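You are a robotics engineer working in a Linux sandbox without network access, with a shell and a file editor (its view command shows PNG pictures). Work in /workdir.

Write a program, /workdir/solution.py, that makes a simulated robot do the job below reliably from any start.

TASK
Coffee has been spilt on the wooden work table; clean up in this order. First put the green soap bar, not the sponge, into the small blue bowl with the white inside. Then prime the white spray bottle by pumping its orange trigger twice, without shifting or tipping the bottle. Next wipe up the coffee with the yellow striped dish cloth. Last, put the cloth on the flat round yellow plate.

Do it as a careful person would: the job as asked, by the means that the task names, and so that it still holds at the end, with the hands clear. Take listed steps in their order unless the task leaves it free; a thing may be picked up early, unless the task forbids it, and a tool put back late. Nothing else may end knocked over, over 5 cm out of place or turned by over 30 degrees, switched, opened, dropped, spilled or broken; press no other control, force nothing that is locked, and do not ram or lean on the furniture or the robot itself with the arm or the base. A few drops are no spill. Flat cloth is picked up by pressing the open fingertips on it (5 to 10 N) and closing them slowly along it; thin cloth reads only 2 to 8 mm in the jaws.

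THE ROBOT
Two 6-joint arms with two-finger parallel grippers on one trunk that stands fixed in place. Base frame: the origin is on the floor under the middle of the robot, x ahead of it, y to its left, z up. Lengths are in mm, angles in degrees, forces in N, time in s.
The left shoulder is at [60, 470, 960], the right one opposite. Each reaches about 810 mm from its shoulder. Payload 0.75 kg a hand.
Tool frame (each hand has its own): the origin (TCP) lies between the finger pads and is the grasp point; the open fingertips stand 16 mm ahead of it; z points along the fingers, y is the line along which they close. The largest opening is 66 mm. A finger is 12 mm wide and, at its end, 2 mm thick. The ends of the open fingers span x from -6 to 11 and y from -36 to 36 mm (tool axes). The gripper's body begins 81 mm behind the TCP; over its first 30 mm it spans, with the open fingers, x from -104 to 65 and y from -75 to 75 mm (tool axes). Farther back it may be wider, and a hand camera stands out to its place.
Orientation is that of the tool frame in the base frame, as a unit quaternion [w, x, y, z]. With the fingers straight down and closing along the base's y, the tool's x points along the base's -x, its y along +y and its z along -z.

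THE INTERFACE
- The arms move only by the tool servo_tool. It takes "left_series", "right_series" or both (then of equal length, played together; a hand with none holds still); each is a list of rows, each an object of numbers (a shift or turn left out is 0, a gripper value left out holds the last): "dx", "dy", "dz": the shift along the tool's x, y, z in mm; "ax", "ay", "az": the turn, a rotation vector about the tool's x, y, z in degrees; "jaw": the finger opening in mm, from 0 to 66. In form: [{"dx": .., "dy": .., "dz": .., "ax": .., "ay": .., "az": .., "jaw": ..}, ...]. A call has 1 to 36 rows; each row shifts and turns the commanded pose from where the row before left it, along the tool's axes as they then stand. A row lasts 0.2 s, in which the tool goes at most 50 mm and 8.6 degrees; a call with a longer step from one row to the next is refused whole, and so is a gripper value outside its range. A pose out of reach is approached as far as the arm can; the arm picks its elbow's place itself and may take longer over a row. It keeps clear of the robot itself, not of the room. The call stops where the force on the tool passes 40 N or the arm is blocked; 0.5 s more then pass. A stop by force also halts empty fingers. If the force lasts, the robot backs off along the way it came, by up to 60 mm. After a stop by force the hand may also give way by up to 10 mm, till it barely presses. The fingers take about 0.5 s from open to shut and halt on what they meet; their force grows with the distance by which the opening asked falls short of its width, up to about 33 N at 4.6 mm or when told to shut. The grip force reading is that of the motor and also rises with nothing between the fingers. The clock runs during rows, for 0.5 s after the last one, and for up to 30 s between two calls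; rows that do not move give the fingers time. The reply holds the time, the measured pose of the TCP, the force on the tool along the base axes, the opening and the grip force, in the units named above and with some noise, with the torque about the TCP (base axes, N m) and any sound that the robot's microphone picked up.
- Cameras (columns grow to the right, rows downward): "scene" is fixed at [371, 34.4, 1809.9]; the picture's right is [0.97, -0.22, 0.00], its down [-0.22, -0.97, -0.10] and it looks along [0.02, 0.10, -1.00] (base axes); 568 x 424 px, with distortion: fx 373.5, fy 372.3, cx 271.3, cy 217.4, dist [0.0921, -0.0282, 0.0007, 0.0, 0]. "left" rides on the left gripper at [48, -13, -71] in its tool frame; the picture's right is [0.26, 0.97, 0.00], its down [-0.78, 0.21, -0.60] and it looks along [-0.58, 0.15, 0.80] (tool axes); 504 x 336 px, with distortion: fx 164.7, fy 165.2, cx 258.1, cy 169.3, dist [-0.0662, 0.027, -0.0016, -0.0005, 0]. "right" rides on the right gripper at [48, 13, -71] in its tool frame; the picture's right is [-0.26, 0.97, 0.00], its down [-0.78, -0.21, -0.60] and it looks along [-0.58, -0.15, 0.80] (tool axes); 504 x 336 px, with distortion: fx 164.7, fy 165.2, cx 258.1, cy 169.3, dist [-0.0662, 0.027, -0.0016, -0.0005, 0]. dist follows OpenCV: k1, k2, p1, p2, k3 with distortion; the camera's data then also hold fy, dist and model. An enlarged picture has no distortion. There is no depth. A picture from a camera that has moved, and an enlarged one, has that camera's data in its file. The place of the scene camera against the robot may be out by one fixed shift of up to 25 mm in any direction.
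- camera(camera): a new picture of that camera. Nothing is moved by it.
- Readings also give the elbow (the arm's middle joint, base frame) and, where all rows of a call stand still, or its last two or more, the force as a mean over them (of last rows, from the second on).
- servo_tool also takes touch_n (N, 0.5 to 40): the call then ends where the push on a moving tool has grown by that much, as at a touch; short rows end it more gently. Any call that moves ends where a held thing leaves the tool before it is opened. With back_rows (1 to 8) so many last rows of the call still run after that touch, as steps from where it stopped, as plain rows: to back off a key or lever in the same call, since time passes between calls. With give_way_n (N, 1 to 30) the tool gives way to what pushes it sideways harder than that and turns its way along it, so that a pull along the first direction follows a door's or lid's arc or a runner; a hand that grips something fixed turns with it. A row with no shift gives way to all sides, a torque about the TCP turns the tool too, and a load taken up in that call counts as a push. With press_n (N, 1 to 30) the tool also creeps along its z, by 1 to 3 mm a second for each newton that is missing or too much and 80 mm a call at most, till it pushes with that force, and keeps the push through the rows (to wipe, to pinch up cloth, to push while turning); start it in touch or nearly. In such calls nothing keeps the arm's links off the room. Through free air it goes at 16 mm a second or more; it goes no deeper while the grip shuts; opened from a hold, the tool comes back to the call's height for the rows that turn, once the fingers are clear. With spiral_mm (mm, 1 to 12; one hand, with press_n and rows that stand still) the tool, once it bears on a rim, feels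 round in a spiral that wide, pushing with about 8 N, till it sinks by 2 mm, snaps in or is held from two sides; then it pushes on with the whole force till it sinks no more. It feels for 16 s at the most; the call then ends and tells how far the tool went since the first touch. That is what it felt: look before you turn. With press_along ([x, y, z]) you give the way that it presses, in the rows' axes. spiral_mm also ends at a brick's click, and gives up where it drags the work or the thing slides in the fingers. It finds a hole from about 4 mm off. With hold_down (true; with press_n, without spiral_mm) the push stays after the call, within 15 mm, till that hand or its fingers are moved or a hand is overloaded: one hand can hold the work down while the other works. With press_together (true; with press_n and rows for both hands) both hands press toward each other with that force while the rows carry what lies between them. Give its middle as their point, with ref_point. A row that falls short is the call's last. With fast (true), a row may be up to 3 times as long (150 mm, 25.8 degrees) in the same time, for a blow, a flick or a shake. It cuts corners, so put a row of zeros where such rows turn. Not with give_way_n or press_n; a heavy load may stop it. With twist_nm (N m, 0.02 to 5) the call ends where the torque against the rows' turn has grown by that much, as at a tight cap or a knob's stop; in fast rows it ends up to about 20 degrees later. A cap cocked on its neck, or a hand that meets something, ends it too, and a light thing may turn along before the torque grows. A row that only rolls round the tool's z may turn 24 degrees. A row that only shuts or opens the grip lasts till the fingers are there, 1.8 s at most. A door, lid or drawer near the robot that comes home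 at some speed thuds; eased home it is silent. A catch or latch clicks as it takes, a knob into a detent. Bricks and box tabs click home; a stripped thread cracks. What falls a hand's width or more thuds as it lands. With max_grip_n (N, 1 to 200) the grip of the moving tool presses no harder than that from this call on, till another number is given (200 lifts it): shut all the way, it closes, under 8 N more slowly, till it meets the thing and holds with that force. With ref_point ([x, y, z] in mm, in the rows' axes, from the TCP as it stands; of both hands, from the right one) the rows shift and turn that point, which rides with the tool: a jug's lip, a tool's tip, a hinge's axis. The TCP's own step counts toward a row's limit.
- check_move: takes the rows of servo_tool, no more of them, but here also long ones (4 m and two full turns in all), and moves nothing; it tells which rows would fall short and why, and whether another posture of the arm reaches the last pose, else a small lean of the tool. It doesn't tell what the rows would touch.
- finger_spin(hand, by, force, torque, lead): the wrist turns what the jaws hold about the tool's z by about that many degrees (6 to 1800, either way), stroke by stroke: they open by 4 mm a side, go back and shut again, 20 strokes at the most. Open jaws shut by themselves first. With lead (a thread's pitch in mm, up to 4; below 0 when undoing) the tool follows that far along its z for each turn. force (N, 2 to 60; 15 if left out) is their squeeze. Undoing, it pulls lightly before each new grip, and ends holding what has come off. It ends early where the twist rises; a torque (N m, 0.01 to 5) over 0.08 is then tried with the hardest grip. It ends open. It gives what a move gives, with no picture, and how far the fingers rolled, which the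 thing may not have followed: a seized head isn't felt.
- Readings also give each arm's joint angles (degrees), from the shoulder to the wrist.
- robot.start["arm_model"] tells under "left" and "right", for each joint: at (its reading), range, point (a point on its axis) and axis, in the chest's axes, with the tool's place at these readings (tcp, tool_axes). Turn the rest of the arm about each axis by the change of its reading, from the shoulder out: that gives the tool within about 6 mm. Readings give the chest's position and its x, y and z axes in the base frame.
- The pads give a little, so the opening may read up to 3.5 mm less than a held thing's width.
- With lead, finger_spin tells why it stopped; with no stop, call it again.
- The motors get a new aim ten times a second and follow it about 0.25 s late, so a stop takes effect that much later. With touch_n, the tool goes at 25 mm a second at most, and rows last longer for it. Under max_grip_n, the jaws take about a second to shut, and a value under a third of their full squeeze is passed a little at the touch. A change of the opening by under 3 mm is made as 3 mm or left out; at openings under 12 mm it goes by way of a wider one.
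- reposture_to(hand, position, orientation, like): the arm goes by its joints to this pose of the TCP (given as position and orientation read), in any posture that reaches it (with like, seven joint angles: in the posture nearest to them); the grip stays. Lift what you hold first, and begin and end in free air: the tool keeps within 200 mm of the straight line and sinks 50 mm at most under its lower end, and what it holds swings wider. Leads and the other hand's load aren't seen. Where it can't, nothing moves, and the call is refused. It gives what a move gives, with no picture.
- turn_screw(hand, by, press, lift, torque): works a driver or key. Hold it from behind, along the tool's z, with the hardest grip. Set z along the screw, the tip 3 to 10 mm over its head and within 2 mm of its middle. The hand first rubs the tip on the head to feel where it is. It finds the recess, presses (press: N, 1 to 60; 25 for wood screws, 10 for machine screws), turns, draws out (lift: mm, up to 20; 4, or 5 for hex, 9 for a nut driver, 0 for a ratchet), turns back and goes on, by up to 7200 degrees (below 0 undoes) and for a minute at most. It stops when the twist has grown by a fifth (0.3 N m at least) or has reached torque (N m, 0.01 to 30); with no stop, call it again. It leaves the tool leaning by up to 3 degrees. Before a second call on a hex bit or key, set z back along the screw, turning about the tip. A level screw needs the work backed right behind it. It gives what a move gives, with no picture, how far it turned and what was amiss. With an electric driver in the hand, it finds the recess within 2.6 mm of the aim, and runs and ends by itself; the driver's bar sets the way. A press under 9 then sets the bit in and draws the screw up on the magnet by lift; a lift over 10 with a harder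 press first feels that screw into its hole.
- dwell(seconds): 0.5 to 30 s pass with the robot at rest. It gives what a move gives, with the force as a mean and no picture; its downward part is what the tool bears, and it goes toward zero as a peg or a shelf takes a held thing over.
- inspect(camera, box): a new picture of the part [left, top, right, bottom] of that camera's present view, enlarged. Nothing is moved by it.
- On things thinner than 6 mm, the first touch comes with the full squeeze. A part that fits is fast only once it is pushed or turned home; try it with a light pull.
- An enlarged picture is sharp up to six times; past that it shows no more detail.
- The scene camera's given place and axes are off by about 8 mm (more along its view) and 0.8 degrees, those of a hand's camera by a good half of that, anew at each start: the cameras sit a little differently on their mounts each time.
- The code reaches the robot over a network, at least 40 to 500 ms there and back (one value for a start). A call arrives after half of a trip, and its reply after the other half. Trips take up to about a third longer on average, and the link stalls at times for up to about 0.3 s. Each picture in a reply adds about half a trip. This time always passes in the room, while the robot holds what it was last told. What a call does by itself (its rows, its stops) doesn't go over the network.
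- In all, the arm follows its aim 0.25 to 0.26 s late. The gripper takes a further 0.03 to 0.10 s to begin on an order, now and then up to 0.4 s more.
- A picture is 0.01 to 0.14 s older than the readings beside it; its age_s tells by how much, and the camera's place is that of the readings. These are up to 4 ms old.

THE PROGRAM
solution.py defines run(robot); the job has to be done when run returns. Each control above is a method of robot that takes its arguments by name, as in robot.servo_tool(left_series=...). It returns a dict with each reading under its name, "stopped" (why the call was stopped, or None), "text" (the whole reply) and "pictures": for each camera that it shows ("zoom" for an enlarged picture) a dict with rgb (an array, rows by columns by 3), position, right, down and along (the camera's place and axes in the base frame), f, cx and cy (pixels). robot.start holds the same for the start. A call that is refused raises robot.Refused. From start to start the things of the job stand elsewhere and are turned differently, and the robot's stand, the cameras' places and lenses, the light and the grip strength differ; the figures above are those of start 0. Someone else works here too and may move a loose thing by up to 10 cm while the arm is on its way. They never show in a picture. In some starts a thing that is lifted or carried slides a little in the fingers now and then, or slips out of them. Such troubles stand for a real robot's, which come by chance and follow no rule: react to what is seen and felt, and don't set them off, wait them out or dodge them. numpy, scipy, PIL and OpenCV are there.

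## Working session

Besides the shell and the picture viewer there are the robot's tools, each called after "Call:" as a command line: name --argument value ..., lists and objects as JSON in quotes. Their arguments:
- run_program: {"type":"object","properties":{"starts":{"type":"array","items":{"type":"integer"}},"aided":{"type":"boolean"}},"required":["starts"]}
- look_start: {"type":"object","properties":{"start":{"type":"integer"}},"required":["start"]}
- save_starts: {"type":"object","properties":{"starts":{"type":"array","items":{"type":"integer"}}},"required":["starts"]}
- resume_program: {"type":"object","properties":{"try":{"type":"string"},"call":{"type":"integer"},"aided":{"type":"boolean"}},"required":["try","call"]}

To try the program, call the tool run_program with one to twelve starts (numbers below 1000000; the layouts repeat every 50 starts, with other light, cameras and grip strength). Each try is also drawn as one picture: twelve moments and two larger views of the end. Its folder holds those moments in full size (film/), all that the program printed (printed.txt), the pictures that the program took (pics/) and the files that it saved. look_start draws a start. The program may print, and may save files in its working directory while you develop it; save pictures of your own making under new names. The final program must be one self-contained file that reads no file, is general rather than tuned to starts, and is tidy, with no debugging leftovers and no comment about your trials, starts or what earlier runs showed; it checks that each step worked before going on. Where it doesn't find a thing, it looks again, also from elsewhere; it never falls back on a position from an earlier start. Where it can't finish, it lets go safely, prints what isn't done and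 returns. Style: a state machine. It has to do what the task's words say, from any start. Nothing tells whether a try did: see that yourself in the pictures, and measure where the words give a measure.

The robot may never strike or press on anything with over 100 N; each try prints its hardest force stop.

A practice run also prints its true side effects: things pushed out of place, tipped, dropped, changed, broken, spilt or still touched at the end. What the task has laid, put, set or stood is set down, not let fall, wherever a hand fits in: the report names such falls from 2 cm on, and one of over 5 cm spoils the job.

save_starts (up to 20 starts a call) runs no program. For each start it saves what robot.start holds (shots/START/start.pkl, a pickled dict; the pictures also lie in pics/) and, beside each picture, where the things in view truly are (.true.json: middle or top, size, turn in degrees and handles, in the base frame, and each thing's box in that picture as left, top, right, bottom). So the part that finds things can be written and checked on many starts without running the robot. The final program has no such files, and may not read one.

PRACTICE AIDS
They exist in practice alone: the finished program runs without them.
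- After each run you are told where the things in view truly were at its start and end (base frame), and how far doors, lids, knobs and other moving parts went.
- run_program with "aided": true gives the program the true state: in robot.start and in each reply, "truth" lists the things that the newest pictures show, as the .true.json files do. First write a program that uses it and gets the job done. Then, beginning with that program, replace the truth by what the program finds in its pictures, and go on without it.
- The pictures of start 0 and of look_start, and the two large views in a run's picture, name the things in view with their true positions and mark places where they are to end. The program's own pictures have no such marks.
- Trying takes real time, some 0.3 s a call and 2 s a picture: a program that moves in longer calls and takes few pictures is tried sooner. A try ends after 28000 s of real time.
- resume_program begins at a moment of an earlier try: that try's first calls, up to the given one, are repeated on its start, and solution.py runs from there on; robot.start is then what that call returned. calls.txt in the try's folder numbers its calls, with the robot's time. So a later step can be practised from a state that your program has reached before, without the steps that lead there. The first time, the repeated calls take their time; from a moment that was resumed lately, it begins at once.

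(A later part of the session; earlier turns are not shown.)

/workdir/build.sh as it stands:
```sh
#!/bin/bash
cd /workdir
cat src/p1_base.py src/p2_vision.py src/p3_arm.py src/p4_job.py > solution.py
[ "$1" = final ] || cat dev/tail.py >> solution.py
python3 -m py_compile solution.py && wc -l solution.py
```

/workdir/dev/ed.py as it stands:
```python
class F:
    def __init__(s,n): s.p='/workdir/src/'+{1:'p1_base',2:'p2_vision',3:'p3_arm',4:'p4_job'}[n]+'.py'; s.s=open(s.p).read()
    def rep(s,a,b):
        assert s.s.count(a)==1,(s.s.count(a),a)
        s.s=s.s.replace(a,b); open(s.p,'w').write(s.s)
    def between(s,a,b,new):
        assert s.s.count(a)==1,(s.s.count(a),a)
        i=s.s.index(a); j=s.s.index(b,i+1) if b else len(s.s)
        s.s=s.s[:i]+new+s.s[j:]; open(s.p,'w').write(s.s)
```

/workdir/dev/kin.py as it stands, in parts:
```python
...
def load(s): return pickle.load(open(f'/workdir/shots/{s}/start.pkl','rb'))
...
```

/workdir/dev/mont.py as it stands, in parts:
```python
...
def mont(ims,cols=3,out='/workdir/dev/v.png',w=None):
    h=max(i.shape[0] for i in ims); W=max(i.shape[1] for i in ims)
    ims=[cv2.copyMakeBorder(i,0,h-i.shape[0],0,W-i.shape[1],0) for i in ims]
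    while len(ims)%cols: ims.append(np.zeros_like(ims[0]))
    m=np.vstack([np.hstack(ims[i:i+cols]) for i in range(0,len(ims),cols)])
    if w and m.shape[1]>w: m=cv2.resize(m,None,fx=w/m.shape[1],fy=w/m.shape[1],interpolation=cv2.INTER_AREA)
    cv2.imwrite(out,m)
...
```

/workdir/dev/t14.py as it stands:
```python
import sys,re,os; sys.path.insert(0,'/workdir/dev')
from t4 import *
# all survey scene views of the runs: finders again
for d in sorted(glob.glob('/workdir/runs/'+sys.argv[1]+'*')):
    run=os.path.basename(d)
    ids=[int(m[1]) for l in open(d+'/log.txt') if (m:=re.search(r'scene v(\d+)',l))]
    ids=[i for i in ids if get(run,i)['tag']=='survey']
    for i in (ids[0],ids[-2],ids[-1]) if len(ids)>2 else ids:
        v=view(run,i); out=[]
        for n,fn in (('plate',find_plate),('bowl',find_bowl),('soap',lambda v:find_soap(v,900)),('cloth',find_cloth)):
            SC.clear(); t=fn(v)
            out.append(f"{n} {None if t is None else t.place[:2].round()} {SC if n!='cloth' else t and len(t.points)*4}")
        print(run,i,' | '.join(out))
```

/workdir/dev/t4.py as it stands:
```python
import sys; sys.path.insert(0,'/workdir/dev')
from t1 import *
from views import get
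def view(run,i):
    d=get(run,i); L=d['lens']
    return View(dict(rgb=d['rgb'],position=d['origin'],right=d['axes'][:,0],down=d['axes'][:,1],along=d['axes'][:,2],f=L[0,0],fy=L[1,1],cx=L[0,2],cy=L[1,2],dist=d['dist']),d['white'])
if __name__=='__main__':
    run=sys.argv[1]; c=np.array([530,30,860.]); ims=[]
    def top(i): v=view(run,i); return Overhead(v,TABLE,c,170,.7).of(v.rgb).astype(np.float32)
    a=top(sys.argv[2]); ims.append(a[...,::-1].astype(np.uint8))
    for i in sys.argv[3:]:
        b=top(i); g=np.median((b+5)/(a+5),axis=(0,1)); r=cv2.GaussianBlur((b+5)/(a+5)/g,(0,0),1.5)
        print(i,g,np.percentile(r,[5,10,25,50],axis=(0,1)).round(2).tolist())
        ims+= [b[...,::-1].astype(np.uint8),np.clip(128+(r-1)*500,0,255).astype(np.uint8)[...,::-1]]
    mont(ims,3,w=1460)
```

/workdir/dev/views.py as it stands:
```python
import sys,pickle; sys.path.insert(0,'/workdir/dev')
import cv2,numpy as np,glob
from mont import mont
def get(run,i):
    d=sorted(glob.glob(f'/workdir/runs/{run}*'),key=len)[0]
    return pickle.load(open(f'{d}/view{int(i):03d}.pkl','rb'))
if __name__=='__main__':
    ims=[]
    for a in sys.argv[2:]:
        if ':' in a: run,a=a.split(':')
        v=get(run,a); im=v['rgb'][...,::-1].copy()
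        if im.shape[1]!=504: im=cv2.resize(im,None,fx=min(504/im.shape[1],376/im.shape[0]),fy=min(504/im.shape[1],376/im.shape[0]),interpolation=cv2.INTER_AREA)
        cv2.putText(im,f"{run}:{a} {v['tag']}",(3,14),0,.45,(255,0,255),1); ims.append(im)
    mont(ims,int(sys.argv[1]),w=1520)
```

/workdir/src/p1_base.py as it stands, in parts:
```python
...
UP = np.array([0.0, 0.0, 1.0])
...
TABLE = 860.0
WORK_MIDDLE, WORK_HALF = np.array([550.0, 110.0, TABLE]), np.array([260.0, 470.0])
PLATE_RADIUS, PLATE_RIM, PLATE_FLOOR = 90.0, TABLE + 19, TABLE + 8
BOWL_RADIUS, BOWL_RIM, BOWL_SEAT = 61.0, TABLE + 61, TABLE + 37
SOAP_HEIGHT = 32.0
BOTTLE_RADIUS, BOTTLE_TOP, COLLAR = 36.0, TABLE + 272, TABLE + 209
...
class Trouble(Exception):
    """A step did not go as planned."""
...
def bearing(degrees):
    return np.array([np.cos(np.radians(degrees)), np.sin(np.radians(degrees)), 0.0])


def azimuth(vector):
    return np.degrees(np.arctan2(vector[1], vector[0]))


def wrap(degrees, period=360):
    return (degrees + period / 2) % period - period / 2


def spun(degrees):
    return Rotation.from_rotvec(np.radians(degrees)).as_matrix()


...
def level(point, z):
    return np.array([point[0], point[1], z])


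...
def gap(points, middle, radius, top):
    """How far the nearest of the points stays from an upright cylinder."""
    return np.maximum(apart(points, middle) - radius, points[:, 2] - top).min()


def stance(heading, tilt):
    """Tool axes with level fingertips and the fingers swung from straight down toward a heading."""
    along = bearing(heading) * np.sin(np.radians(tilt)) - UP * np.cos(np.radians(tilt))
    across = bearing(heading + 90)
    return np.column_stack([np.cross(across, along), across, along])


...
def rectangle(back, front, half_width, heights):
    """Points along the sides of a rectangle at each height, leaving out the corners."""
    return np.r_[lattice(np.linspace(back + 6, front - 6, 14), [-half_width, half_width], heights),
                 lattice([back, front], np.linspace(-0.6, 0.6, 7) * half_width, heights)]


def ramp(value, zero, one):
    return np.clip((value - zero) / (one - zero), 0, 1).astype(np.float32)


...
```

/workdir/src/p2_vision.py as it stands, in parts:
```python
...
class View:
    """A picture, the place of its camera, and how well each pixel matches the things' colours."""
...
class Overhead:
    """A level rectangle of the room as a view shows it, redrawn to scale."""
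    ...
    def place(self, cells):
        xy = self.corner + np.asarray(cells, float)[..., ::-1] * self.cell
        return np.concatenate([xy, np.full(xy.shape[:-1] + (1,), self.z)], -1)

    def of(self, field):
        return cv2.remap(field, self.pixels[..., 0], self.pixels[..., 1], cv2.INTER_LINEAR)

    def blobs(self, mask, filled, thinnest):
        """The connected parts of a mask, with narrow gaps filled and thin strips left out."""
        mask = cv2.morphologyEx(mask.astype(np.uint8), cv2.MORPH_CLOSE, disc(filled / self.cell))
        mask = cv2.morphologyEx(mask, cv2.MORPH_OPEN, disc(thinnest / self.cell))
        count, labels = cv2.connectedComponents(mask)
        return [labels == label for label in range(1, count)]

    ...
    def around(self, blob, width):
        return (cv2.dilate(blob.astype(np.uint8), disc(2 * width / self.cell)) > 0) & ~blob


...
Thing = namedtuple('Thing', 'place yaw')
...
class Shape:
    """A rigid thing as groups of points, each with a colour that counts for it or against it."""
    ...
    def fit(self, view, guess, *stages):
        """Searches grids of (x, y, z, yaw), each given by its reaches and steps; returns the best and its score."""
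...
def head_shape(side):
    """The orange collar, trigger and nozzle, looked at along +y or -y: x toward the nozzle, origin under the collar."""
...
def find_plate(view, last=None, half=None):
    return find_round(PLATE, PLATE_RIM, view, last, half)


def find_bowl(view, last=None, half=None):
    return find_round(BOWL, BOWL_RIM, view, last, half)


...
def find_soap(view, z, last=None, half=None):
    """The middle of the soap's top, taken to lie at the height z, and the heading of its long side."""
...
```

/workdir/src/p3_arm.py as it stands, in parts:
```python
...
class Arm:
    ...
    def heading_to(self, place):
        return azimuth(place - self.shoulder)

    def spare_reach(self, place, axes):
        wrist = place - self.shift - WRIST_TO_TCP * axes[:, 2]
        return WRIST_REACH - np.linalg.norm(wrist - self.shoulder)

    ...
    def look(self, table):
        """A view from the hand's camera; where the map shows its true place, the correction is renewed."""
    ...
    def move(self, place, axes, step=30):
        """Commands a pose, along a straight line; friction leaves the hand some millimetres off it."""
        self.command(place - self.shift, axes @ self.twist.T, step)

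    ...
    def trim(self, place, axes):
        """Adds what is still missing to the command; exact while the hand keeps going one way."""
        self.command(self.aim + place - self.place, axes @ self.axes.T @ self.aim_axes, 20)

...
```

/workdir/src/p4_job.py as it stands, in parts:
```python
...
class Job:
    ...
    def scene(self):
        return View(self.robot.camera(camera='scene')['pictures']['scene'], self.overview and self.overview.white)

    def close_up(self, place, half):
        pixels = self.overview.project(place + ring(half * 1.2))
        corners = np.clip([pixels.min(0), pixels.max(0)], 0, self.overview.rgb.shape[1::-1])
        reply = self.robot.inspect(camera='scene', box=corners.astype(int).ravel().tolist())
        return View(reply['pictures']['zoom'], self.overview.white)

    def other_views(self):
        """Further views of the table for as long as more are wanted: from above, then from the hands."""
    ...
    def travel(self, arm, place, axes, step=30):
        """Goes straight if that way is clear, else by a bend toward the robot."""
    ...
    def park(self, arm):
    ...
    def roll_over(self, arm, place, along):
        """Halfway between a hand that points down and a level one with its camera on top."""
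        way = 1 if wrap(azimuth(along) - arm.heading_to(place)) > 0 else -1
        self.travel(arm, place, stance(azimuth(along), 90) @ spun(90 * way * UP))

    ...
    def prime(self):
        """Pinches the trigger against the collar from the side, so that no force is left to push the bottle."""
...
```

View /workdir/dev/v.png

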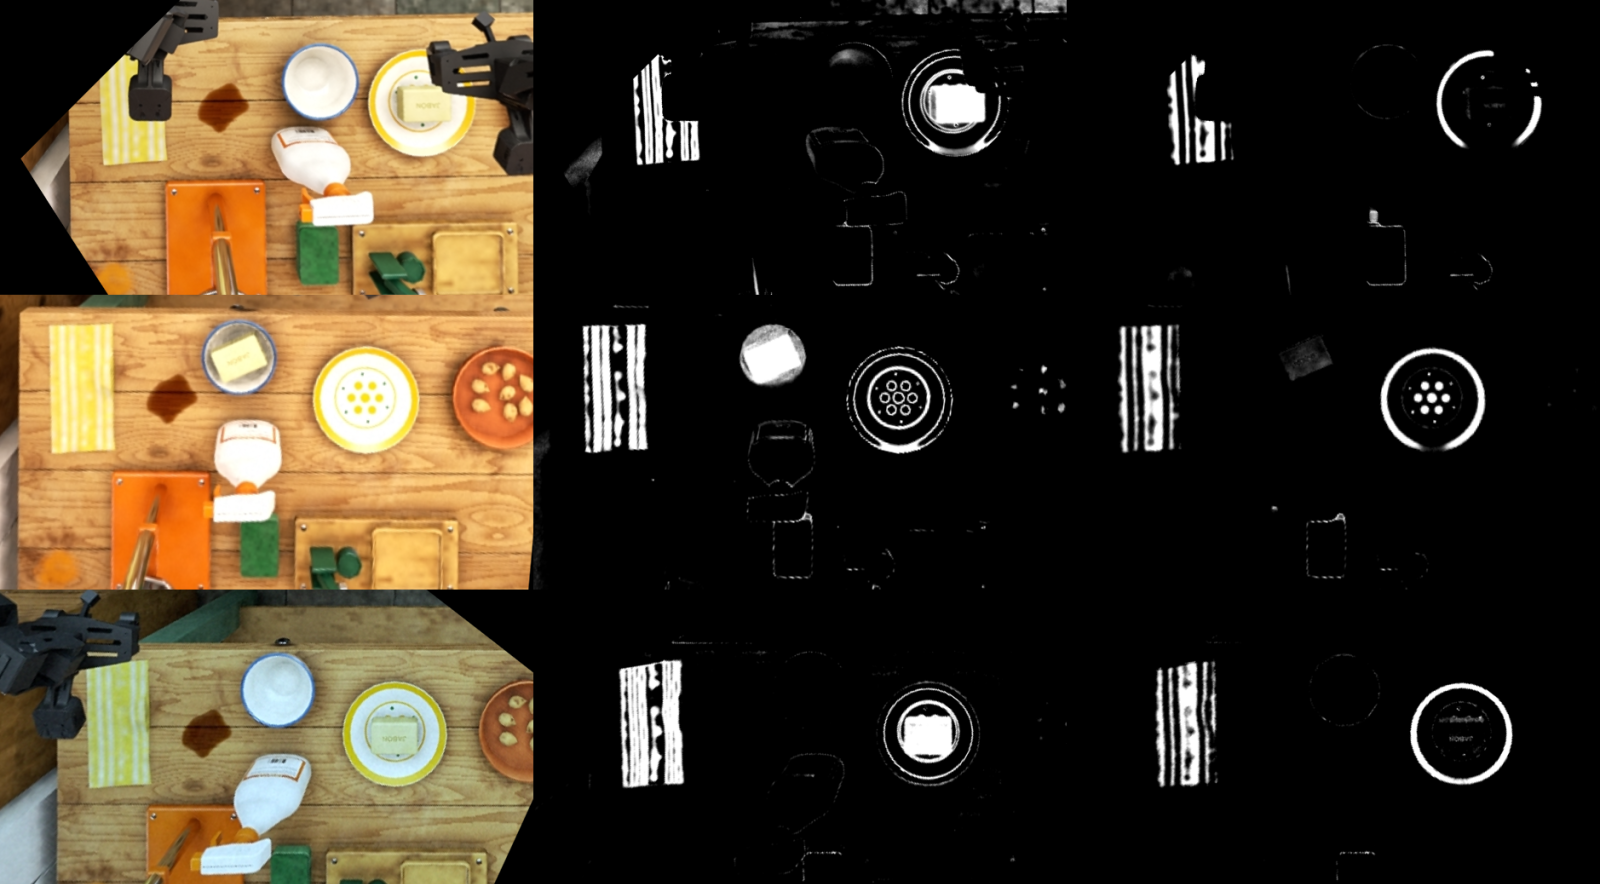

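```bash
cd /workdir && python3 - <<'EOF'
import sys; sys.path.insert(0,'dev')
from ed import F
f=F(2)
f.between("        warmth = redder + yellower","            'orange'","""        warmth, lemon = redder + yellower, yellower - 2.5 * redder
        bright, pale = ramp(np.minimum(red, green), 0.38, 0.52), ramp(redder, 0.16, 0.07) * ramp(green, 0.48, 0.62)
        yellow = bright * ramp(lemon, 0.2, 0.5) * ramp(redder, 0.45, 0.35)
        return {
            'white': pale * ramp(yellower, 0.2, 0.08) * ramp(warmth, -0.35, -0.15),
            'soap': bright * ramp(lemon, 0.05, 0.13) * ramp(redder, 0.18, 0.12) * ramp(yellower, 0.75, 0.6),
            'yellow': yellow,
            'cloth': np.maximum(yellow, bright * pale * ramp(yellower, 0.08, 0.18)),
            'blue': ramp(blue, 0.25, 0.4) * ramp(warmth, 0.02, -0.33),
""")
f.rep("yellow[top.around(blob, 10) | blob].mean() < 0.4","yellow[blob].std() < 0.22")
f.rep("top.blobs(yellow | (top.of(view.colours['soap']) > 0.5), 5, 28)","top.blobs(top.of(view.colours['cloth']) > 0.5, 5, 28)")
f.rep("mask = np.maximum(view.colours['yellow'], view.colours['soap']) > 0.5","mask = view.colours['cloth'] > 0.5")
EOF
python3 dev/t14.py 02 | cut -d'|' -f1,3,4 | sed 's/plate.*\] |/|/'
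cat > dev/t15.py <<'EOF'
import sys,re,os; sys.path.insert(0,'/workdir/dev')
from t4 import *
for d in sorted(glob.glob('/workdir/runs/'+sys.argv[1]+'*')):
    run=os.path.basename(d); last=None; out=[]; prev=None
    for l in open(d+'/log.txt'):
        m=re.search(r'(look|scene) v(\d+)',l)
        if m: last=(m[1],int(m[2]))
        m=re.search(r'find_soap \[\s*(\S+)\s+(\S+)\s+(\S+?)\s*\] yaw (\S+) \[(.*)\]',l)
        if m: prev=Thing(np.array([float(x) for x in m.groups()[:3]]),float(m[4]))
        if 'find_soap' in l and last[0]=='look' and len(out)<5:
            v=view(run,last[1]); SC.clear(); t=find_soap(v,prev.place[2],prev,160)
            out.append(f'{t and (t.place-prev.place)[:2]} {SC}')
    print(run,' | '.join(out))
EOF
python3 dev/t15.py 02
```

```text
020_start12 1 | cloth [ 431. -236.] 23140
020_start12 11 | cloth [ 431. -236.] 23152
020_start12 25 | cloth [436. 280.] 6736
020_start15 1 | cloth [ 445. -111.] 23360
020_start15 11 | cloth [ 445. -111.] 23384
020_start15 25 | cloth [451. 392.] 6804
020_start32 1 | cloth [ 557. -228.] 22724
020_start32 60 | cloth [ 557. -228.] 22760
020_start32 61 | cloth [ 557. -228.] 22704
021_start1 1 | cloth [ 564. -131.] 22976
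021_start1 11 | cloth [ 564. -131.] 23020
021_start1 25 | cloth [547. 370.] 6792
021_start15 1 | cloth [ 445. -111.] 23360
021_start15 11 | cloth [ 445. -111.] 23412
021_start15 26 | cloth [486. 363.] 5116
021_start32 1 | cloth [ 557. -227.] 22720
021_start32 11 | cloth [ 557. -228.] 22700
021_start32 25 | cloth [557. 254.] 8384
021_start9 1 | cloth [ 505. -227.] 23188
021_start9 12 | cloth [ 505. -227.] 23192
021_start9 16 | cloth [ 505. -227.] 23172
022_start11 1 | cloth [ 468. -110.] 23168
022_start11 11 | cloth [ 468. -110.] 23152
022_start11 24 | cloth [449. 427.] 4752
022_start17 1 | cloth [ 521. -149.] 22660
022_start17 14 | cloth [ 522. -149.] 22684
022_start17 27 | cloth [538. 321.] 12352
022_start28 1 | cloth [ 451. -215.] 22892
022_start28 52 | cloth [ 451. -215.] 22868
022_start28 57 | cloth [ 451. -215.] 22864
022_start32 1 | cloth [ 557. -228.] 22728
022_start32 56 | cloth [ 557. -227.] 22800
022_start32 61 | cloth [ 557. -227.] 22712
022_start4 1 | cloth [ 584. -159.] 23512
022_start4 11 | cloth [ 584. -159.] 23512
022_start4 25 | cloth [603. 309.] 4224
022_start9 1 | cloth [ 505. -227.] 23188
022_start9 11 | cloth [ 505. -226.] 23200
022_start9 24 | cloth [513. 277.] 9252
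020_start12 [0.5 2.5] [0.67, 0.67] | [0.5 3. ] [0.68, 0.68] | [0.5 0. ] [0.67, 0.67] | [ 1.5 -0.6] [0.66, 0.66] | [1.4 0.5] [0.55, 0.55]
020_start15 [-1.  -0.5] [0.65, 0.65] | [0.  3.5] [0.65, 0.65] | [-0.5  2.5] [0.67, 0.67] | [ 1.  -0.5] [0.7, 0.7] | [-1.   0.5] [0.54, 0.54]
020_start32 [2.  2.5] [0.45] | [0.5 2. ] [0.68, 0.68] | [1.5 1.5] [0.61, 0.61] | [2.  3.5] [0.65, 0.65] | None [0.06]
021_start1 [2.5 1. ] [0.68, 0.68] | [0. 2.] [0.65, 0.65] | [-0.5  0. ] [0.64, 0.64] | [0. 2.] [0.66, 0.66] | [ 2.1 -1.8] [0.64, 0.65]
021_start15 [-0.5 -1. ] [0.65, 0.65] | [-0.5  2.5] [0.66, 0.66] | [-0.5  0. ] [0.65, 0.65] | [0.5 0. ] [0.69, 0.69] | [0. 0.] [0.53, 0.53]
021_start32 [2. 3.] [0.48] | [1. 1.] [0.67, 0.67] | [1.5 1.5] [0.61, 0.61] | [1.5 3.5] [0.66, 0.66] | [  2. -10.] [0.39, 0.67]
021_start9 [0. 3.] [0.67, 0.68] | [0. 4.] [0.69, 0.69] | [-0.2 -0. ] [0.66, 0.66] | [ 0. -1.] [0.63, 0.63] | [0.  0.5] [0.64, 0.64]
022_start11 [0.  0.5] [0.67, 0.67] | [-0.5  0. ] [0.65, 0.65] | [-0.5 -0.5] [0.64, 0.64] | [0. 1.] [0.64, 0.64] | [1.1 0.6] [0.52, 0.52]
022_start17 [ 0.5 -1. ] [0.65, 0.65] | [-0.5  0.5] [0.65, 0.65] | [-0.5 -0.5] [0.65, 0.65] | [-0.5 -0.5] [0.61, 0.59] | [0.3 0.3] [0.5, 0.51]
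022_start28 [0. 0.] [0.65, 0.65] | [-0.1  5.1] [0.57, 0.59] | [-0.   3.5] [0.6, 0.6] | [-0.5  2. ] [0.64, 0.63] | [1.7 0.3] [0.53, 0.53]
022_start32 [2.  2.5] [0.47] | [0.5 0. ] [0.65, 0.65] | [1.5 4.5] [0.58, 0.58] | [1.5 3. ] [0.63, 0.63] | [1.5 1.5] [0.5, 0.26]
022_start4 [0.5 0. ] [0.67, 0.67] | [0. 0.] [0.59, 0.59] | [0.  0.5] [0.61, 0.61] | [-0.5  2.5] [0.64, 0.64] | [ 1.2 -0.4] [0.5, 0.5]
022_start9 [ 0.  -0.5] [0.65, 0.65] | [0.5 4.5] [0.69, 0.69] | [0. 0.] [0.66, 0.66] | [0.  0.5] [0.65, 0.65] | [-0.5 -0.5] [0.54, 0.54]
```

```bash
cd /workdir && python3 - <<'EOF'
import sys; sys.path.insert(0,'dev')
from ed import F
f=F(2)
f.between("SOAP = Shape(","\n\n\ndef find_round","""SOAP = Shape(*[('soap', -0.5 * np.sign(out), rectangle(-39.5 - out, 39.5 + out, 27.3 + out, [-2, -28]))
               for out in (-4, -1.3, 1.3, 4)])""")
EOF
python3 dev/t14.py 02 | sed 's/plate[^|]*|//; s/| cloth.*//'; python3 dev/t15.py 022
```

```text
020_start12 1  bowl [371.  32.] [0.78] | soap [442. 255.] [0.37] 
020_start12 11  bowl [372.  30.] [0.64] | soap [380.  35.] [0.44] 
020_start12 25  bowl [372.  30.] [0.63] | soap [380.  35.] [0.43] 
020_start15 1  bowl [401. 193.] [0.95] | soap None [] 
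020_start15 11  bowl [402. 192.] [0.83] | soap None [] 
020_start15 25  bowl [402. 192.] [0.83] | soap None [] 
020_start32 1  bowl [479.  47.] [0.88] | soap [570. 258.] [0.57] 
020_start32 60  bowl [478.  34.] [0.75] | soap [477.  31.] [0.49] 
020_start32 61  bowl [478.  34.] [0.76] | soap [477.  31.] [0.48] 
021_start1 1  bowl [490. 154.] [0.82] | soap [576. 360.] [0.42] 
021_start1 11  bowl [489. 155.] [0.69] | soap [498. 143.] [0.43] 
021_start1 25  bowl [489. 155.] [0.69] | soap [497. 142.] [0.4] 
021_start15 1  bowl [401. 193.] [0.95] | soap None [] 
021_start15 11  bowl [401. 193.] [0.84] | soap None [] 
021_start15 26  bowl [401. 193.] [0.84] | soap [405. 190.] [0.37] 
021_start32 1  bowl [479.  47.] [0.88] | soap [570. 258.] [0.57] 
021_start32 11  bowl [478.  47.] [0.74] | soap [481.  39.] [0.48] 
021_start32 25  bowl [478.  47.] [0.74] | soap [481.  39.] [0.47] 
021_start9 1  bowl [440.  69.] [0.91] | soap [520. 263.] [0.46] 
021_start9 12  bowl [444.  65.] [0.78] | soap [452.  61.] [0.38] 
021_start9 16  bowl [444.  65.] [0.78] | soap [452.  60.] [0.38] 
022_start11 1  bowl [420. 180.] [0.97] | soap [470. 379.] [0.4] 
022_start11 11  bowl [425. 176.] [0.86] | soap [428. 180.] [0.41] 
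022_start11 24  bowl [425. 176.] [0.86] | soap [427. 180.] [0.42] 
022_start17 1  bowl [445. 143.] [0.91] | soap [536. 335.] [0.42] 
022_start17 14  bowl [445. 140.] [0.8] | soap [453. 137.] [0.29] 
022_start17 27  bowl [445. 140.] [0.81] | soap [452. 135.] [0.28] 
022_start28 1  bowl [381.  64.] [0.65] | soap [468. 282.] [0.38] 
022_start28 52  bowl [382.  61.] [0.47] | soap [391.  63.] [0.41] 
022_start28 57  bowl [382.  61.] [0.47] | soap [390.  63.] [0.41] 
022_start32 1  bowl [479.  47.] [0.88] | soap [570. 258.] [0.57] 
022_start32 56  bowl None [0.16] | soap None [] 
022_start32 61  bowl None [0.16] | soap None [] 
022_start4 1  bowl [500. 109.] [0.94] | soap [592. 334.] [0.54] 
022_start4 11  bowl [503. 106.] [0.84] | soap [503. 106.] [0.43] 
022_start4 25  bowl [503. 106.] [0.83] | soap [504. 105.] [0.44] 
022_start9 1  bowl [440.  69.] [0.91] | soap [520. 263.] [0.46] 
022_start9 11  bowl [442.  66.] [0.78] | soap [451.  60.] [0.35] 
022_start9 24  bowl [442.  66.] [0.78] | soap [451.  60.] [0.35] 
022_start11 [0. 0.] [0.56, 0.56] | [0.5 0. ] [0.55, 0.55] | [ 1.  -0.5] [0.52, 0.52] | [ 1. -2.] [0.54, 0.54] | [-1.   1.5] [0.38, 0.38]
022_start17 [-1.5 -1.5] [0.52, 0.52] | [ 0.5 -0. ] [0.54, 0.54] | [ 1.  -0.5] [0.52, 0.52] | [2. 0.] [0.46, 0.46] | [-0.2  0.3] [0.39, 0.39]
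022_start28 [ 0.  -0.5] [0.53, 0.53] | [0.4 1.6] [0.41, 0.41] | [1. 1.] [0.45, 0.45] | [2.  3.5] [0.47, 0.47] | [0.7 0.3] [0.42, 0.43]
022_start32 [0. 1.] [0.37] | [0.1 0. ] [0.54, 0.54] | [0. 4.] [0.46, 0.46] | [0.5 2.5] [0.5, 0.5] | [1.5 1. ] [0.39, 0.19]
022_start4 [-0.5  0. ] [0.55, 0.55] | [2.5 1.5] [0.48, 0.48] | [2. 0.] [0.48, 0.48] | [2.5 1.5] [0.48, 0.48] | [-1.   0.5] [0.45, 0.44]
022_start9 [1. 0.] [0.54, 0.54] | [1. 2.] [0.55, 0.55] | [1.  0.5] [0.54, 0.54] | [ 1. -0.] [0.52, 0.52] | [ 1.  -3.5] [0.44, 0.44]
```

```bash
cd /workdir && cat > dev/t9.py <<'EOF'
import sys,re; sys.path.insert(0,'/workdir/dev')
from t4 import *
ims=[]
g=lambda f:cv2.cvtColor((np.clip(f,0,1)*255).astype(np.uint8),cv2.COLOR_GRAY2BGR)
for run,i,c,z in (('020_start15',1,(458,382),900),('020_start15',11,(402,192),910),('022_start17',14,(445,140),910),('022_start9',11,(442,66),910),('022_start32',2,(570,258),900),('022_start32',4,(570,258),900)):
    v=view(run,i); top=Overhead(v,z,np.array([*c,z]),90,.7)
    ims+=[top.of(v.rgb)[...,::-1].copy(),g(top.of(v.colours['soap'])),g(top.of(v.colours['yellow']))]
mont(ims,6,w=1500)
EOF
python3 dev/t9.py
```

```text
(no output)
```

View /workdir/dev/v.png

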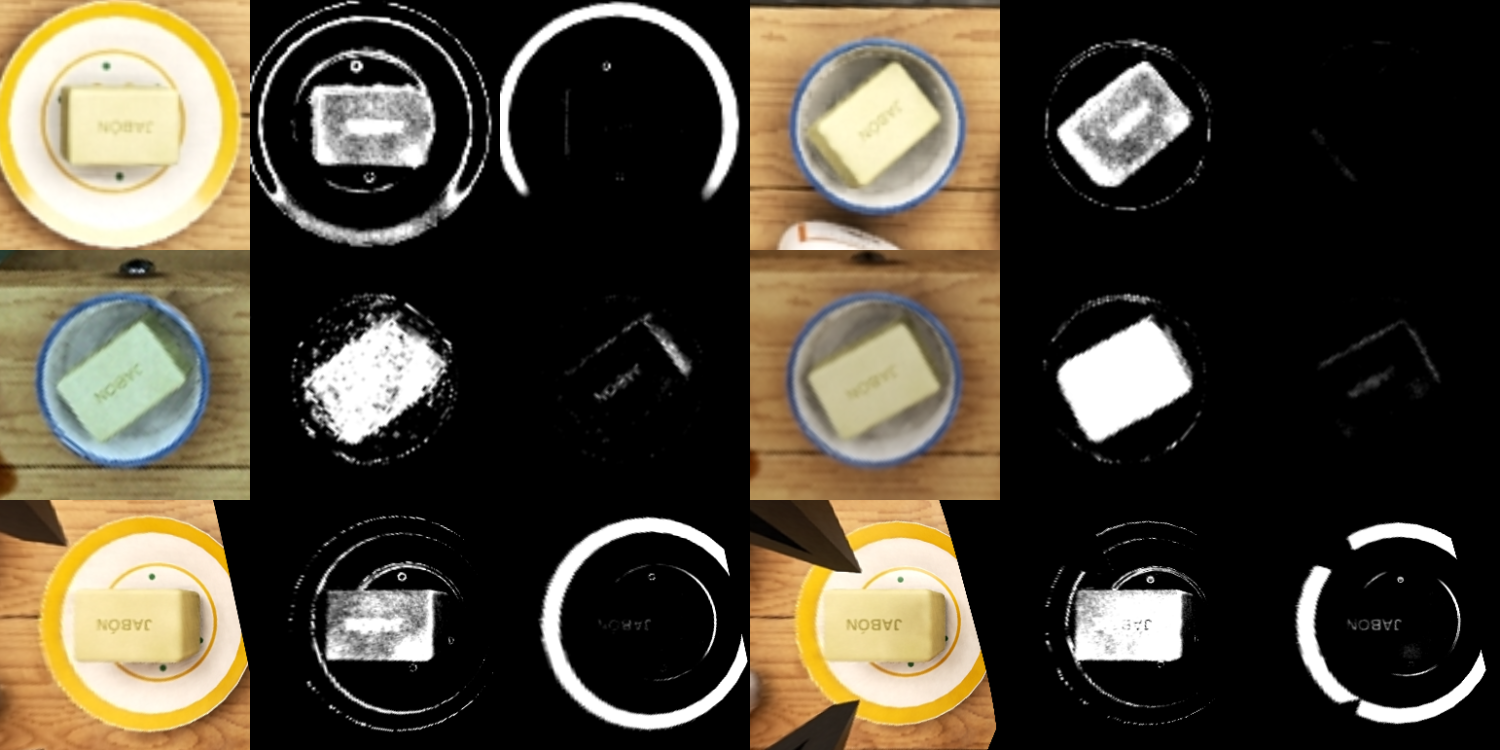

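```bash
cd /workdir && python3 - <<'EOF'
import sys; sys.path.insert(0,'dev')
from ed import F
f=F(2)
f.between("        warmth, lemon =","            'cloth'","""        warmth, fading = redder + yellower, 1.15 - np.minimum(green, 1)  # bright colours lose their tint
        bright, pale = ramp(np.minimum(red, green), 0.38, 0.52), ramp(redder, 0.16, 0.07) * ramp(green, 0.48, 0.62)
        yellow = bright * ramp(yellower - 2.5 * redder, 0.2, 0.5) * ramp(redder, 0.45, 0.35)
        return {
            'white': pale * ramp(yellower, 0.2, 0.08) * ramp(warmth, -0.35, -0.15),
            'soap': bright * ramp(redder / fading, 0.42, 0.3) * ramp(abs(yellower / fading - 1.15), 0.7, 0.5),
            'yellow': yellow,
""")
EOF
python3 dev/t9.py; python3 dev/t14.py 02 | sed 's/plate[^|]*|//; s/| cloth.*//; s/bowl[^|]*|//' | paste - - - ; python3 dev/t15.py 022
```

```text
020_start12 1   soap [442. 255.] [0.31] 	020_start12 11   soap [381.  34.] [0.51] 	020_start12 25   soap [381.  34.] [0.5] 
020_start15 1   soap [460. 383.] [0.46] 	020_start15 11   soap [404. 194.] [0.56] 	020_start15 25   soap [404. 194.] [0.56] 
020_start32 1   soap [570. 258.] [0.52] 	020_start32 60   soap [477.  31.] [0.56] 	020_start32 61   soap [477.  31.] [0.55] 
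021_start1 1   soap [576. 360.] [0.34] 	021_start1 11   soap [498. 143.] [0.6] 	021_start1 25   soap [497. 143.] [0.59] 
021_start15 1   soap [460. 383.] [0.45] 	021_start15 11   soap [403. 196.] [0.56] 	021_start15 26   soap [404. 194.] [0.56] 
021_start32 1   soap [570. 258.] [0.52] 	021_start32 11   soap [480.  40.] [0.57] 	021_start32 25   soap [480.  40.] [0.57] 
021_start9 1   soap [521. 263.] [0.44] 	021_start9 12   soap [452.  62.] [0.47] 	021_start9 16   soap [452.  62.] [0.47] 
022_start11 1   soap [470. 380.] [0.43] 	022_start11 11   soap [429. 179.] [0.57] 	022_start11 24   soap [429. 178.] [0.57] 
022_start17 1   soap [535. 334.] [0.44] 	022_start17 14   soap [455. 134.] [0.56] 	022_start17 27   soap [455. 134.] [0.56] 
022_start28 1   soap [432. 277.] [0.21] 	022_start28 52   soap [386.  62.] [0.3] 	022_start28 57   soap [386.  63.] [0.3] 
022_start32 1   soap [570. 258.] [0.52] 	022_start32 56   soap None [] 	022_start32 61   soap None [] 
022_start4 1   soap [592. 334.] [0.57] 	022_start4 11   soap [506. 100.] [0.62] 	022_start4 25   soap [506. 100.] [0.62] 
022_start9 1   soap [521. 263.] [0.44] 	022_start9 11   soap [451.  63.] [0.47] 	022_start9 24   soap [451.  63.] [0.47, 0.2] 
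022_start11 [ 0. -1.] [0.55, 0.55] | [0.5 0. ] [0.54, 0.54] | [ 1.  -0.5] [0.54, 0.54] | [ 1.5 -1.5] [0.51, 0.51] | [ 2.9 -5.1] [0.37, 0.4]
022_start17 [-1.5 -2. ] [0.54, 0.54] | [ 1.  -0.5] [0.54, 0.54] | [ 1.  -1.5] [0.53, 0.53] | [ 1.5 -1. ] [0.47, 0.47] | [-0.5  0. ] [0.39]
022_start28 [ 0.  -0.5] [0.5, 0.5] | [1.  1.5] [0.46, 0.46] | [1. 1.] [0.46, 0.46] | [1.5 3.5] [0.47, 0.47] | [0.5 1.3] [0.42, 0.44]
022_start32 [0.5 0. ] [0.53, 0.53] | [1. 0.] [0.53, 0.53] | [1. 2.] [0.52, 0.52] | [2.  3.5] [0.56, 0.56] | [ 0. -1.] [0.58, 0.58]
022_start4 [-1.  0.] [0.54, 0.54] | [2.5 1. ] [0.48, 0.48] | [ 2. -0.] [0.48, 0.48] | [2.5 1.5] [0.47, 0.47] | [-0.5  0.5] [0.43, 0.43]
022_start9 [1. 0.] [0.54, 0.54] | [1. 1.] [0.55, 0.55] | [ 1. -0.] [0.54, 0.54] | [ 1.  -0.5] [0.51, 0.51] | [ 0. -2.] [0.43, 0.42]
```

View /workdir/dev/v.png

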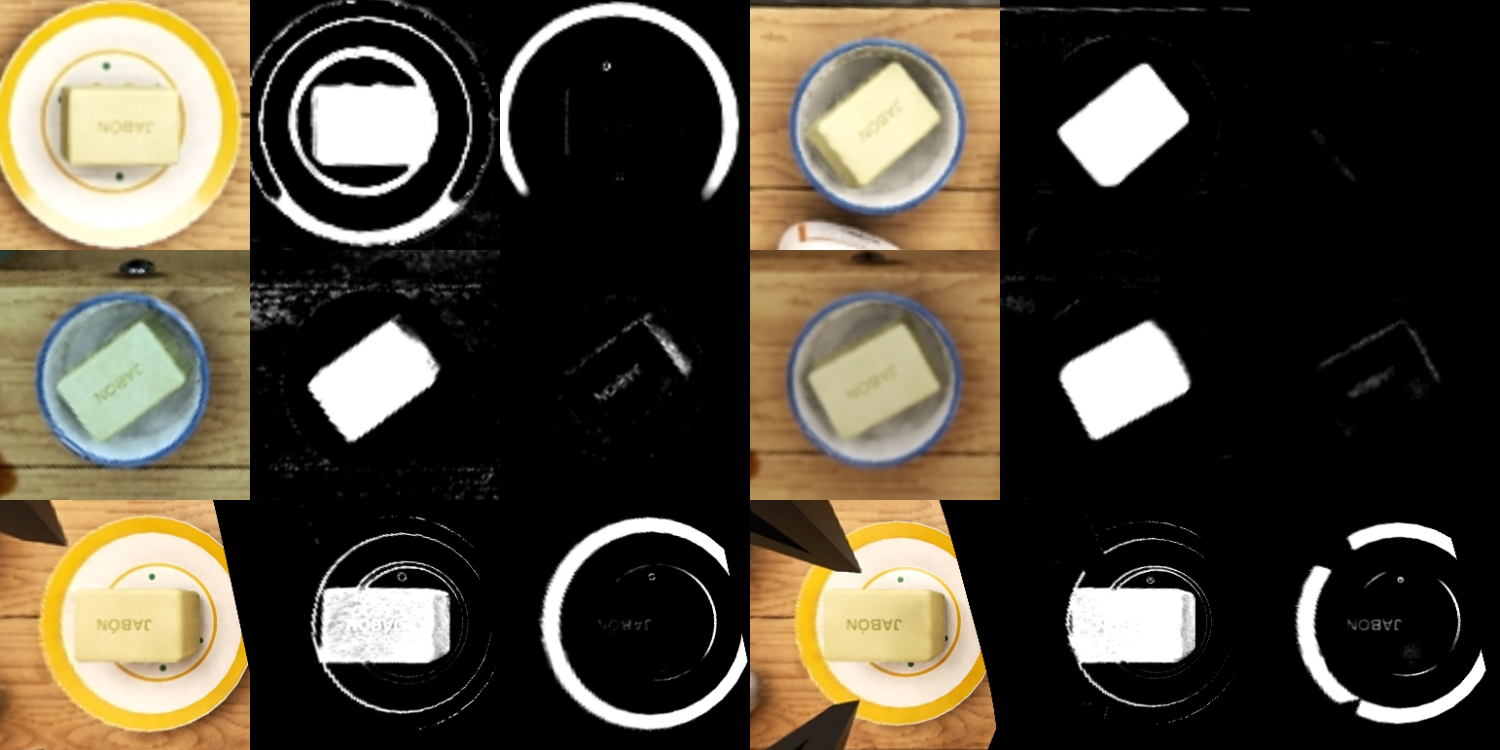

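```bash
cd /workdir && python3 - <<'EOF'
import sys; sys.path.insert(0,'dev')
from ed import F
f=F(2)
f.rep("1.15 - np.minimum(green, 1)","1.2 - np.minimum(green, 1)")
f.rep("""            'soap': bright * ramp(redder / fading, 0.42, 0.3) * ramp(abs(yellower / fading - 1.15), 0.7, 0.5),
""","""            'soap': bright * ramp(redder, 0.2, 0.14) * ramp(redder / fading, 0.38, 0.27)
            * ramp(yellower / fading, 0.38, 0.56) * ramp(yellower / fading, 2.1, 1.6),
""")
EOF
python3 dev/t14.py 02 | sed 's/plate[^|]*|//; s/| cloth.*//; s/bowl[^|]*|//' | paste - - - ; python3 dev/t15.py 022
cat > dev/t16.py <<'EOF'
import sys; sys.path.insert(0,'/workdir/dev')
from t1 import *
import pickle
D=pickle.load(open('/workdir/dev/things.pkl','rb'))
out=[]
for s in range(40):
    v=View(load(s)['pictures']['scene']); p=find_plate(v); SC.clear(); t=find_soap(v,900)
    out.append(f"{s}: {t and (t.place-p.place)[:2].round()} {t and round(t.yaw)} {SC}")
print(' | '.join(out))
EOF
python3 dev/t16.py
```

```text
020_start12 1   soap [442. 254.] [0.31] 	020_start12 11   soap [381.  34.] [0.5] 	020_start12 25   soap [381.  34.] [0.49] 
020_start15 1   soap [460. 383.] [0.45] 	020_start15 11   soap [403. 195.] [0.53] 	020_start15 25   soap [403. 195.] [0.53] 
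020_start32 1   soap [570. 258.] [0.51] 	020_start32 60   soap [477.  31.] [0.54] 	020_start32 61   soap [477.  31.] [0.54] 
021_start1 1   soap [576. 360.] [0.34] 	021_start1 11   soap [498. 143.] [0.57] 	021_start1 25   soap [498. 143.] [0.57] 
021_start15 1   soap [460. 383.] [0.45] 	021_start15 11   soap [406. 192.] [0.54] 	021_start15 26   soap [402. 196.] [0.54, 0.18] 
021_start32 1   soap [570. 258.] [0.51] 	021_start32 11   soap [481.  40.] [0.55] 	021_start32 25   soap [481.  40.] [0.55] 
021_start9 1   soap [521. 263.] [0.44] 	021_start9 12   soap [452.  62.] [0.46] 	021_start9 16   soap [452.  62.] [0.47] 
022_start11 1   soap [470. 380.] [0.43] 	022_start11 11   soap [429. 179.] [0.55] 	022_start11 24   soap [429. 178.] [0.55] 
022_start17 1   soap [535. 335.] [0.44] 	022_start17 14   soap [455. 134.] [0.56] 	022_start17 27   soap [455. 134.] [0.55] 
022_start28 1   soap [466. 278.] [0.21] 	022_start28 52   soap [390.  66.] [0.32] 	022_start28 57   soap [390.  66.] [0.32] 
022_start32 1   soap [570. 258.] [0.51] 	022_start32 56   soap None [] 	022_start32 61   soap None [] 
022_start4 1   soap [592. 334.] [0.57] 	022_start4 11   soap [506. 100.] [0.6] 	022_start4 25   soap [506. 100.] [0.61] 
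022_start9 1   soap [521. 263.] [0.44] 	022_start9 11   soap [451.  63.] [0.45] 	022_start9 24   soap [451.  62.] [0.45, 0.25] 
022_start11 [ 0.  -0.5] [0.56, 0.56] | [1.  0.5] [0.55, 0.55] | [ 1.  -0.5] [0.54, 0.54] | [ 1.5 -1.5] [0.52, 0.52] | [ 2.8 -5. ] [0.38, 0.38]
022_start17 [-1.5 -2. ] [0.53, 0.53] | [1. 0.] [0.54, 0.54] | [ 1.  -1.5] [0.53, 0.53] | [ 1.5 -1. ] [0.47, 0.47] | [-0.3 -0.5] [0.4, 0.4, 0.17]
022_start28 [ 0.  -0.5] [0.5, 0.5] | [1. 2.] [0.47, 0.47] | [1.  0.5] [0.47, 0.47] | [1.5 3.5] [0.46, 0.46] | [0.4 1.1] [0.43, 0.44]
022_start32 [0.5 0.5] [0.53, 0.53] | [1.  0.5] [0.53, 0.53] | [1.5 3. ] [0.49, 0.49] | [2.  3.5] [0.55, 0.55] | [0. 0.] [0.59, 0.59]
022_start4 [-0.5  0. ] [0.54, 0.54] | [2.5 1. ] [0.48, 0.48] | [ 2. -0.] [0.48, 0.48] | [2.5 1.5] [0.48, 0.48] | [-0.8  0.3] [0.44, 0.44]
022_start9 [1. 0.] [0.54, 0.54] | [1. 1.] [0.54, 0.54] | [ 1. -0.] [0.54, 0.54] | [1. 0.] [0.51, 0.51] | [ 0. -2.] [0.43, 0.43]
0: [ 2. -0.] 90 [0.36] | 1: [-0.  1.] 90 [0.34] | 2: [ 2. -1.] 91 [0.33] | 3: [2. 0.] 89 [0.5] | 4: [ 2. -0.] 91 [0.56] | 5: [ 2. -0.] 90 [0.37] | 6: [1. 0.] 90 [0.37] | 7: [0. 0.] 90 [0.43] | 8: [-0. 13.] 89 [0.35] | 9: [ 1. -0.] 90 [0.44] | 10: [ 0. -2.] 89 [0.4] | 11: [ 1. -0.] 90 [0.34] | 12: [-1.  0.] 87 [0.31] | 13: [-0. 17.] 88 [0.41] | 14: [-10.  16.] 172 [0.21] | 15: [ 2. -0.] 89 [0.44] | 16: [-12.  24.] 182 [0.31] | 17: [0. 0.] 90 [0.44] | 18: [-0.  3.] 93 [0.35] | 19: [ 1. -0.] 89 [0.42] | 20: [1. 7.] 88 [0.41] | 21: [ 2. -3.] 90 [0.42] | 22: [2. 0.] 92 [0.38] | 23: [ 8. 13.] 170 [0.28] | 24: [0. 1.] 90 [0.43] | 25: [ 2. -2.] 91 [0.34] | 26: [0. 0.] 90 [0.39] | 27: [2. 0.] 90 [0.37] | 28: [ 0. -6.] 95 [0.27] | 29: [-0. -0.] 91 [0.37] | 30: [ 0. -1.] 90 [0.35] | 31: [ 0. -1.] 89 [0.35] | 32: [0. 0.] 90 [0.51] | 33: [ 1. -2.] 90 [0.37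] | 34: [ 3. -1.] 92 [0.34] | 35: [7. 1.] 83 [0.33] | 36: [ 2. -0.] 90 [0.45] | 37: [3. 1.] 89 [0.41] | 38: [ 0. -1.] 91 [0.38] | 39: [ 2. -2.] 91 [0.4]
```

```bash
cd /workdir && python3 - <<'EOF'
import sys; sys.path.insert(0,'dev')
from ed import F
f=F(2)
f.rep("return soap if score > 0.2 else None","return soap if score > 0.15 else None")
f.rep("def find_soap(",'''def find_head(view, guess, side, reach):
    """The underside of the bottle's collar, seen from one side."""
    head, score = head_shape(side).fit(view, guess, ((reach, reach, reach, 0), 3 if reach > 12 else 2),
                                       ((4, 8, 4, 0), (1, 2, 1, 1)), ((1.5, 3, 1.5, 0), (0.25, 0.5, 0.25, 1)))
    if score < 0.4:
        raise Trouble('the head of the bottle is not where it was')
    return head


def find_soap(''')
f=F(4)
f.between("    def other_views(self):","    def support",'''    def other_views(self, names):
        """Further views for as long as more are wanted: of the things' last places, from above, from the hands."""
        for name in names:
            if name in self.things:
                yield self.close_up(self.things[name].place, 200)
        yield self.scene()
        for arm, y in ((self.left, 400), (self.left, 170), (self.right, -120)):
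            lookout = np.array([310.0, y, TABLE + 230])
            self.travel(arm, lookout, stance(arm.heading_to(level(WORK_MIDDLE + [0, y - 110, 0], 0)), 10))
            view = arm.look(self.table)
            self.park(arm)
            yield view

    def find(self, name, view):
        if name == 'soap':
            z, bowl = PLATE_FLOOR + SOAP_HEIGHT, self.things.get('bowl')
            return bowl and find_soap(view, z, bowl, 70) or find_soap(view, z)
        if name in ('plate', 'bowl'):
            return {'plate': find_plate, 'bowl': find_bowl}[name](view, self.things.get(name))
        return {'bottle': find_bottle, 'cloth': find_cloth, 'spill': find_spill}[name](view)

    def missing(self, names, view):
        """Notes the things that this view shows and returns the names of the others."""
        others = []
        for name in names:
            thing = self.find(name, view)
            if thing:
                self.things[name] = thing
            else:
                others.append(name)
        return others

''')
f.between("        finders = {'plate'","        self.done -= ","""        self.surveyed = self.scene()
        names = ['plate', 'bowl', 'bottle', 'cloth', 'soap'] + ['spill'] * ('spill' not in self.things)
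        names = self.missing(names, self.surveyed)
        views = self.other_views(names)
        while names:
            view = next(views, None)
            if view is None:
                raise Trouble('not to be seen: ' + ', '.join(names))
            names = self.missing(names, view)
""")
f.rep("""            gaps.append(gap(points, self.things['bowl'].place, BOWL_RADIUS, BOWL_RIM))
""","""            gaps.append(gap(points, self.things['bowl'].place, BOWL_RADIUS, BOWL_RIM))
        if 'soap' in self.done:
            gaps.append(gap(points, self.things['bowl'].place, BOWL_RADIUS - 10, BOWL_RIM + 28))
""")
f.rep("SOAP_HEIGHT, before.place, 160)","SOAP_HEIGHT, before, 160)")
f.rep("find_bowl(view, near=bowl.place, half=120, least=0.15)","find_bowl(view, bowl, 120)")
f.rep("find_soap(view, arm.place[2] - grip_height + SOAP_HEIGHT, arm.place, 80)","find_soap(view, arm.place[2] - grip_height + SOAP_HEIGHT, Thing(arm.place, azimuth(axes[:, 2])), 80)")
f.rep("find_plate(self.scene(), near=before.place, half=120)","find_plate(self.scene(), before, 120)")
f.between("    def prime(self):","        while self.pumps < 2",'''    def prime(self):
        """Pinches the trigger against the collar from the side, so that no force is left to push the bottle."""
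        arm, bottle = self.left, self.things['bottle']
        side = 1 if bearing(bottle.yaw + 90) @ (bottle.place - level([0, 300], TABLE)) > 0 else -1
        head, square = Thing(level(bottle.place, COLLAR), bottle.yaw), bottle.yaw + 90 * side

        def goal(back):
            return head.place + 15 * forward - 6 * UP - back * axes[:, 2]

        for swing in range(0, 21, 3):
            heading = square + swing * np.sign(wrap(arm.heading_to(bottle.place) - square))
            axes, forward = stance(heading, 75) @ spun(180 * UP), bearing(heading - 90 * side)
            if arm.spare_reach(goal(5), axes) > -10:
                break
        self.roll_over(arm, goal(185), axes[:, 2])
        arm.move(goal(150), axes)
        head = find_head(arm.look(self.table), head, side, 36)
        arm.move(goal(95), axes)
        for reach, backs in ((0, (68, 50)), (8, (42, 35)), (4, (29, 23, 16, 10, 5))):
            if reach:
                from_hand = (head.place - arm.place) @ arm.axes
                view = arm.look(self.table)
                head = find_head(view, Thing(arm.place + arm.axes @ from_hand, head.yaw), side, reach)
            for back in backs:
                if (goal(back) - arm.place) @ axes[:, 2] > 2:
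                    arm.trim(goal(back), axes)
        if np.any(np.abs((arm.place - goal(5)) @ axes) > (7, 3, 8)):
            raise Trouble('the fingers are not round the trigger')
''')
EOF
./build.sh
```

```text
1085 solution.py
```

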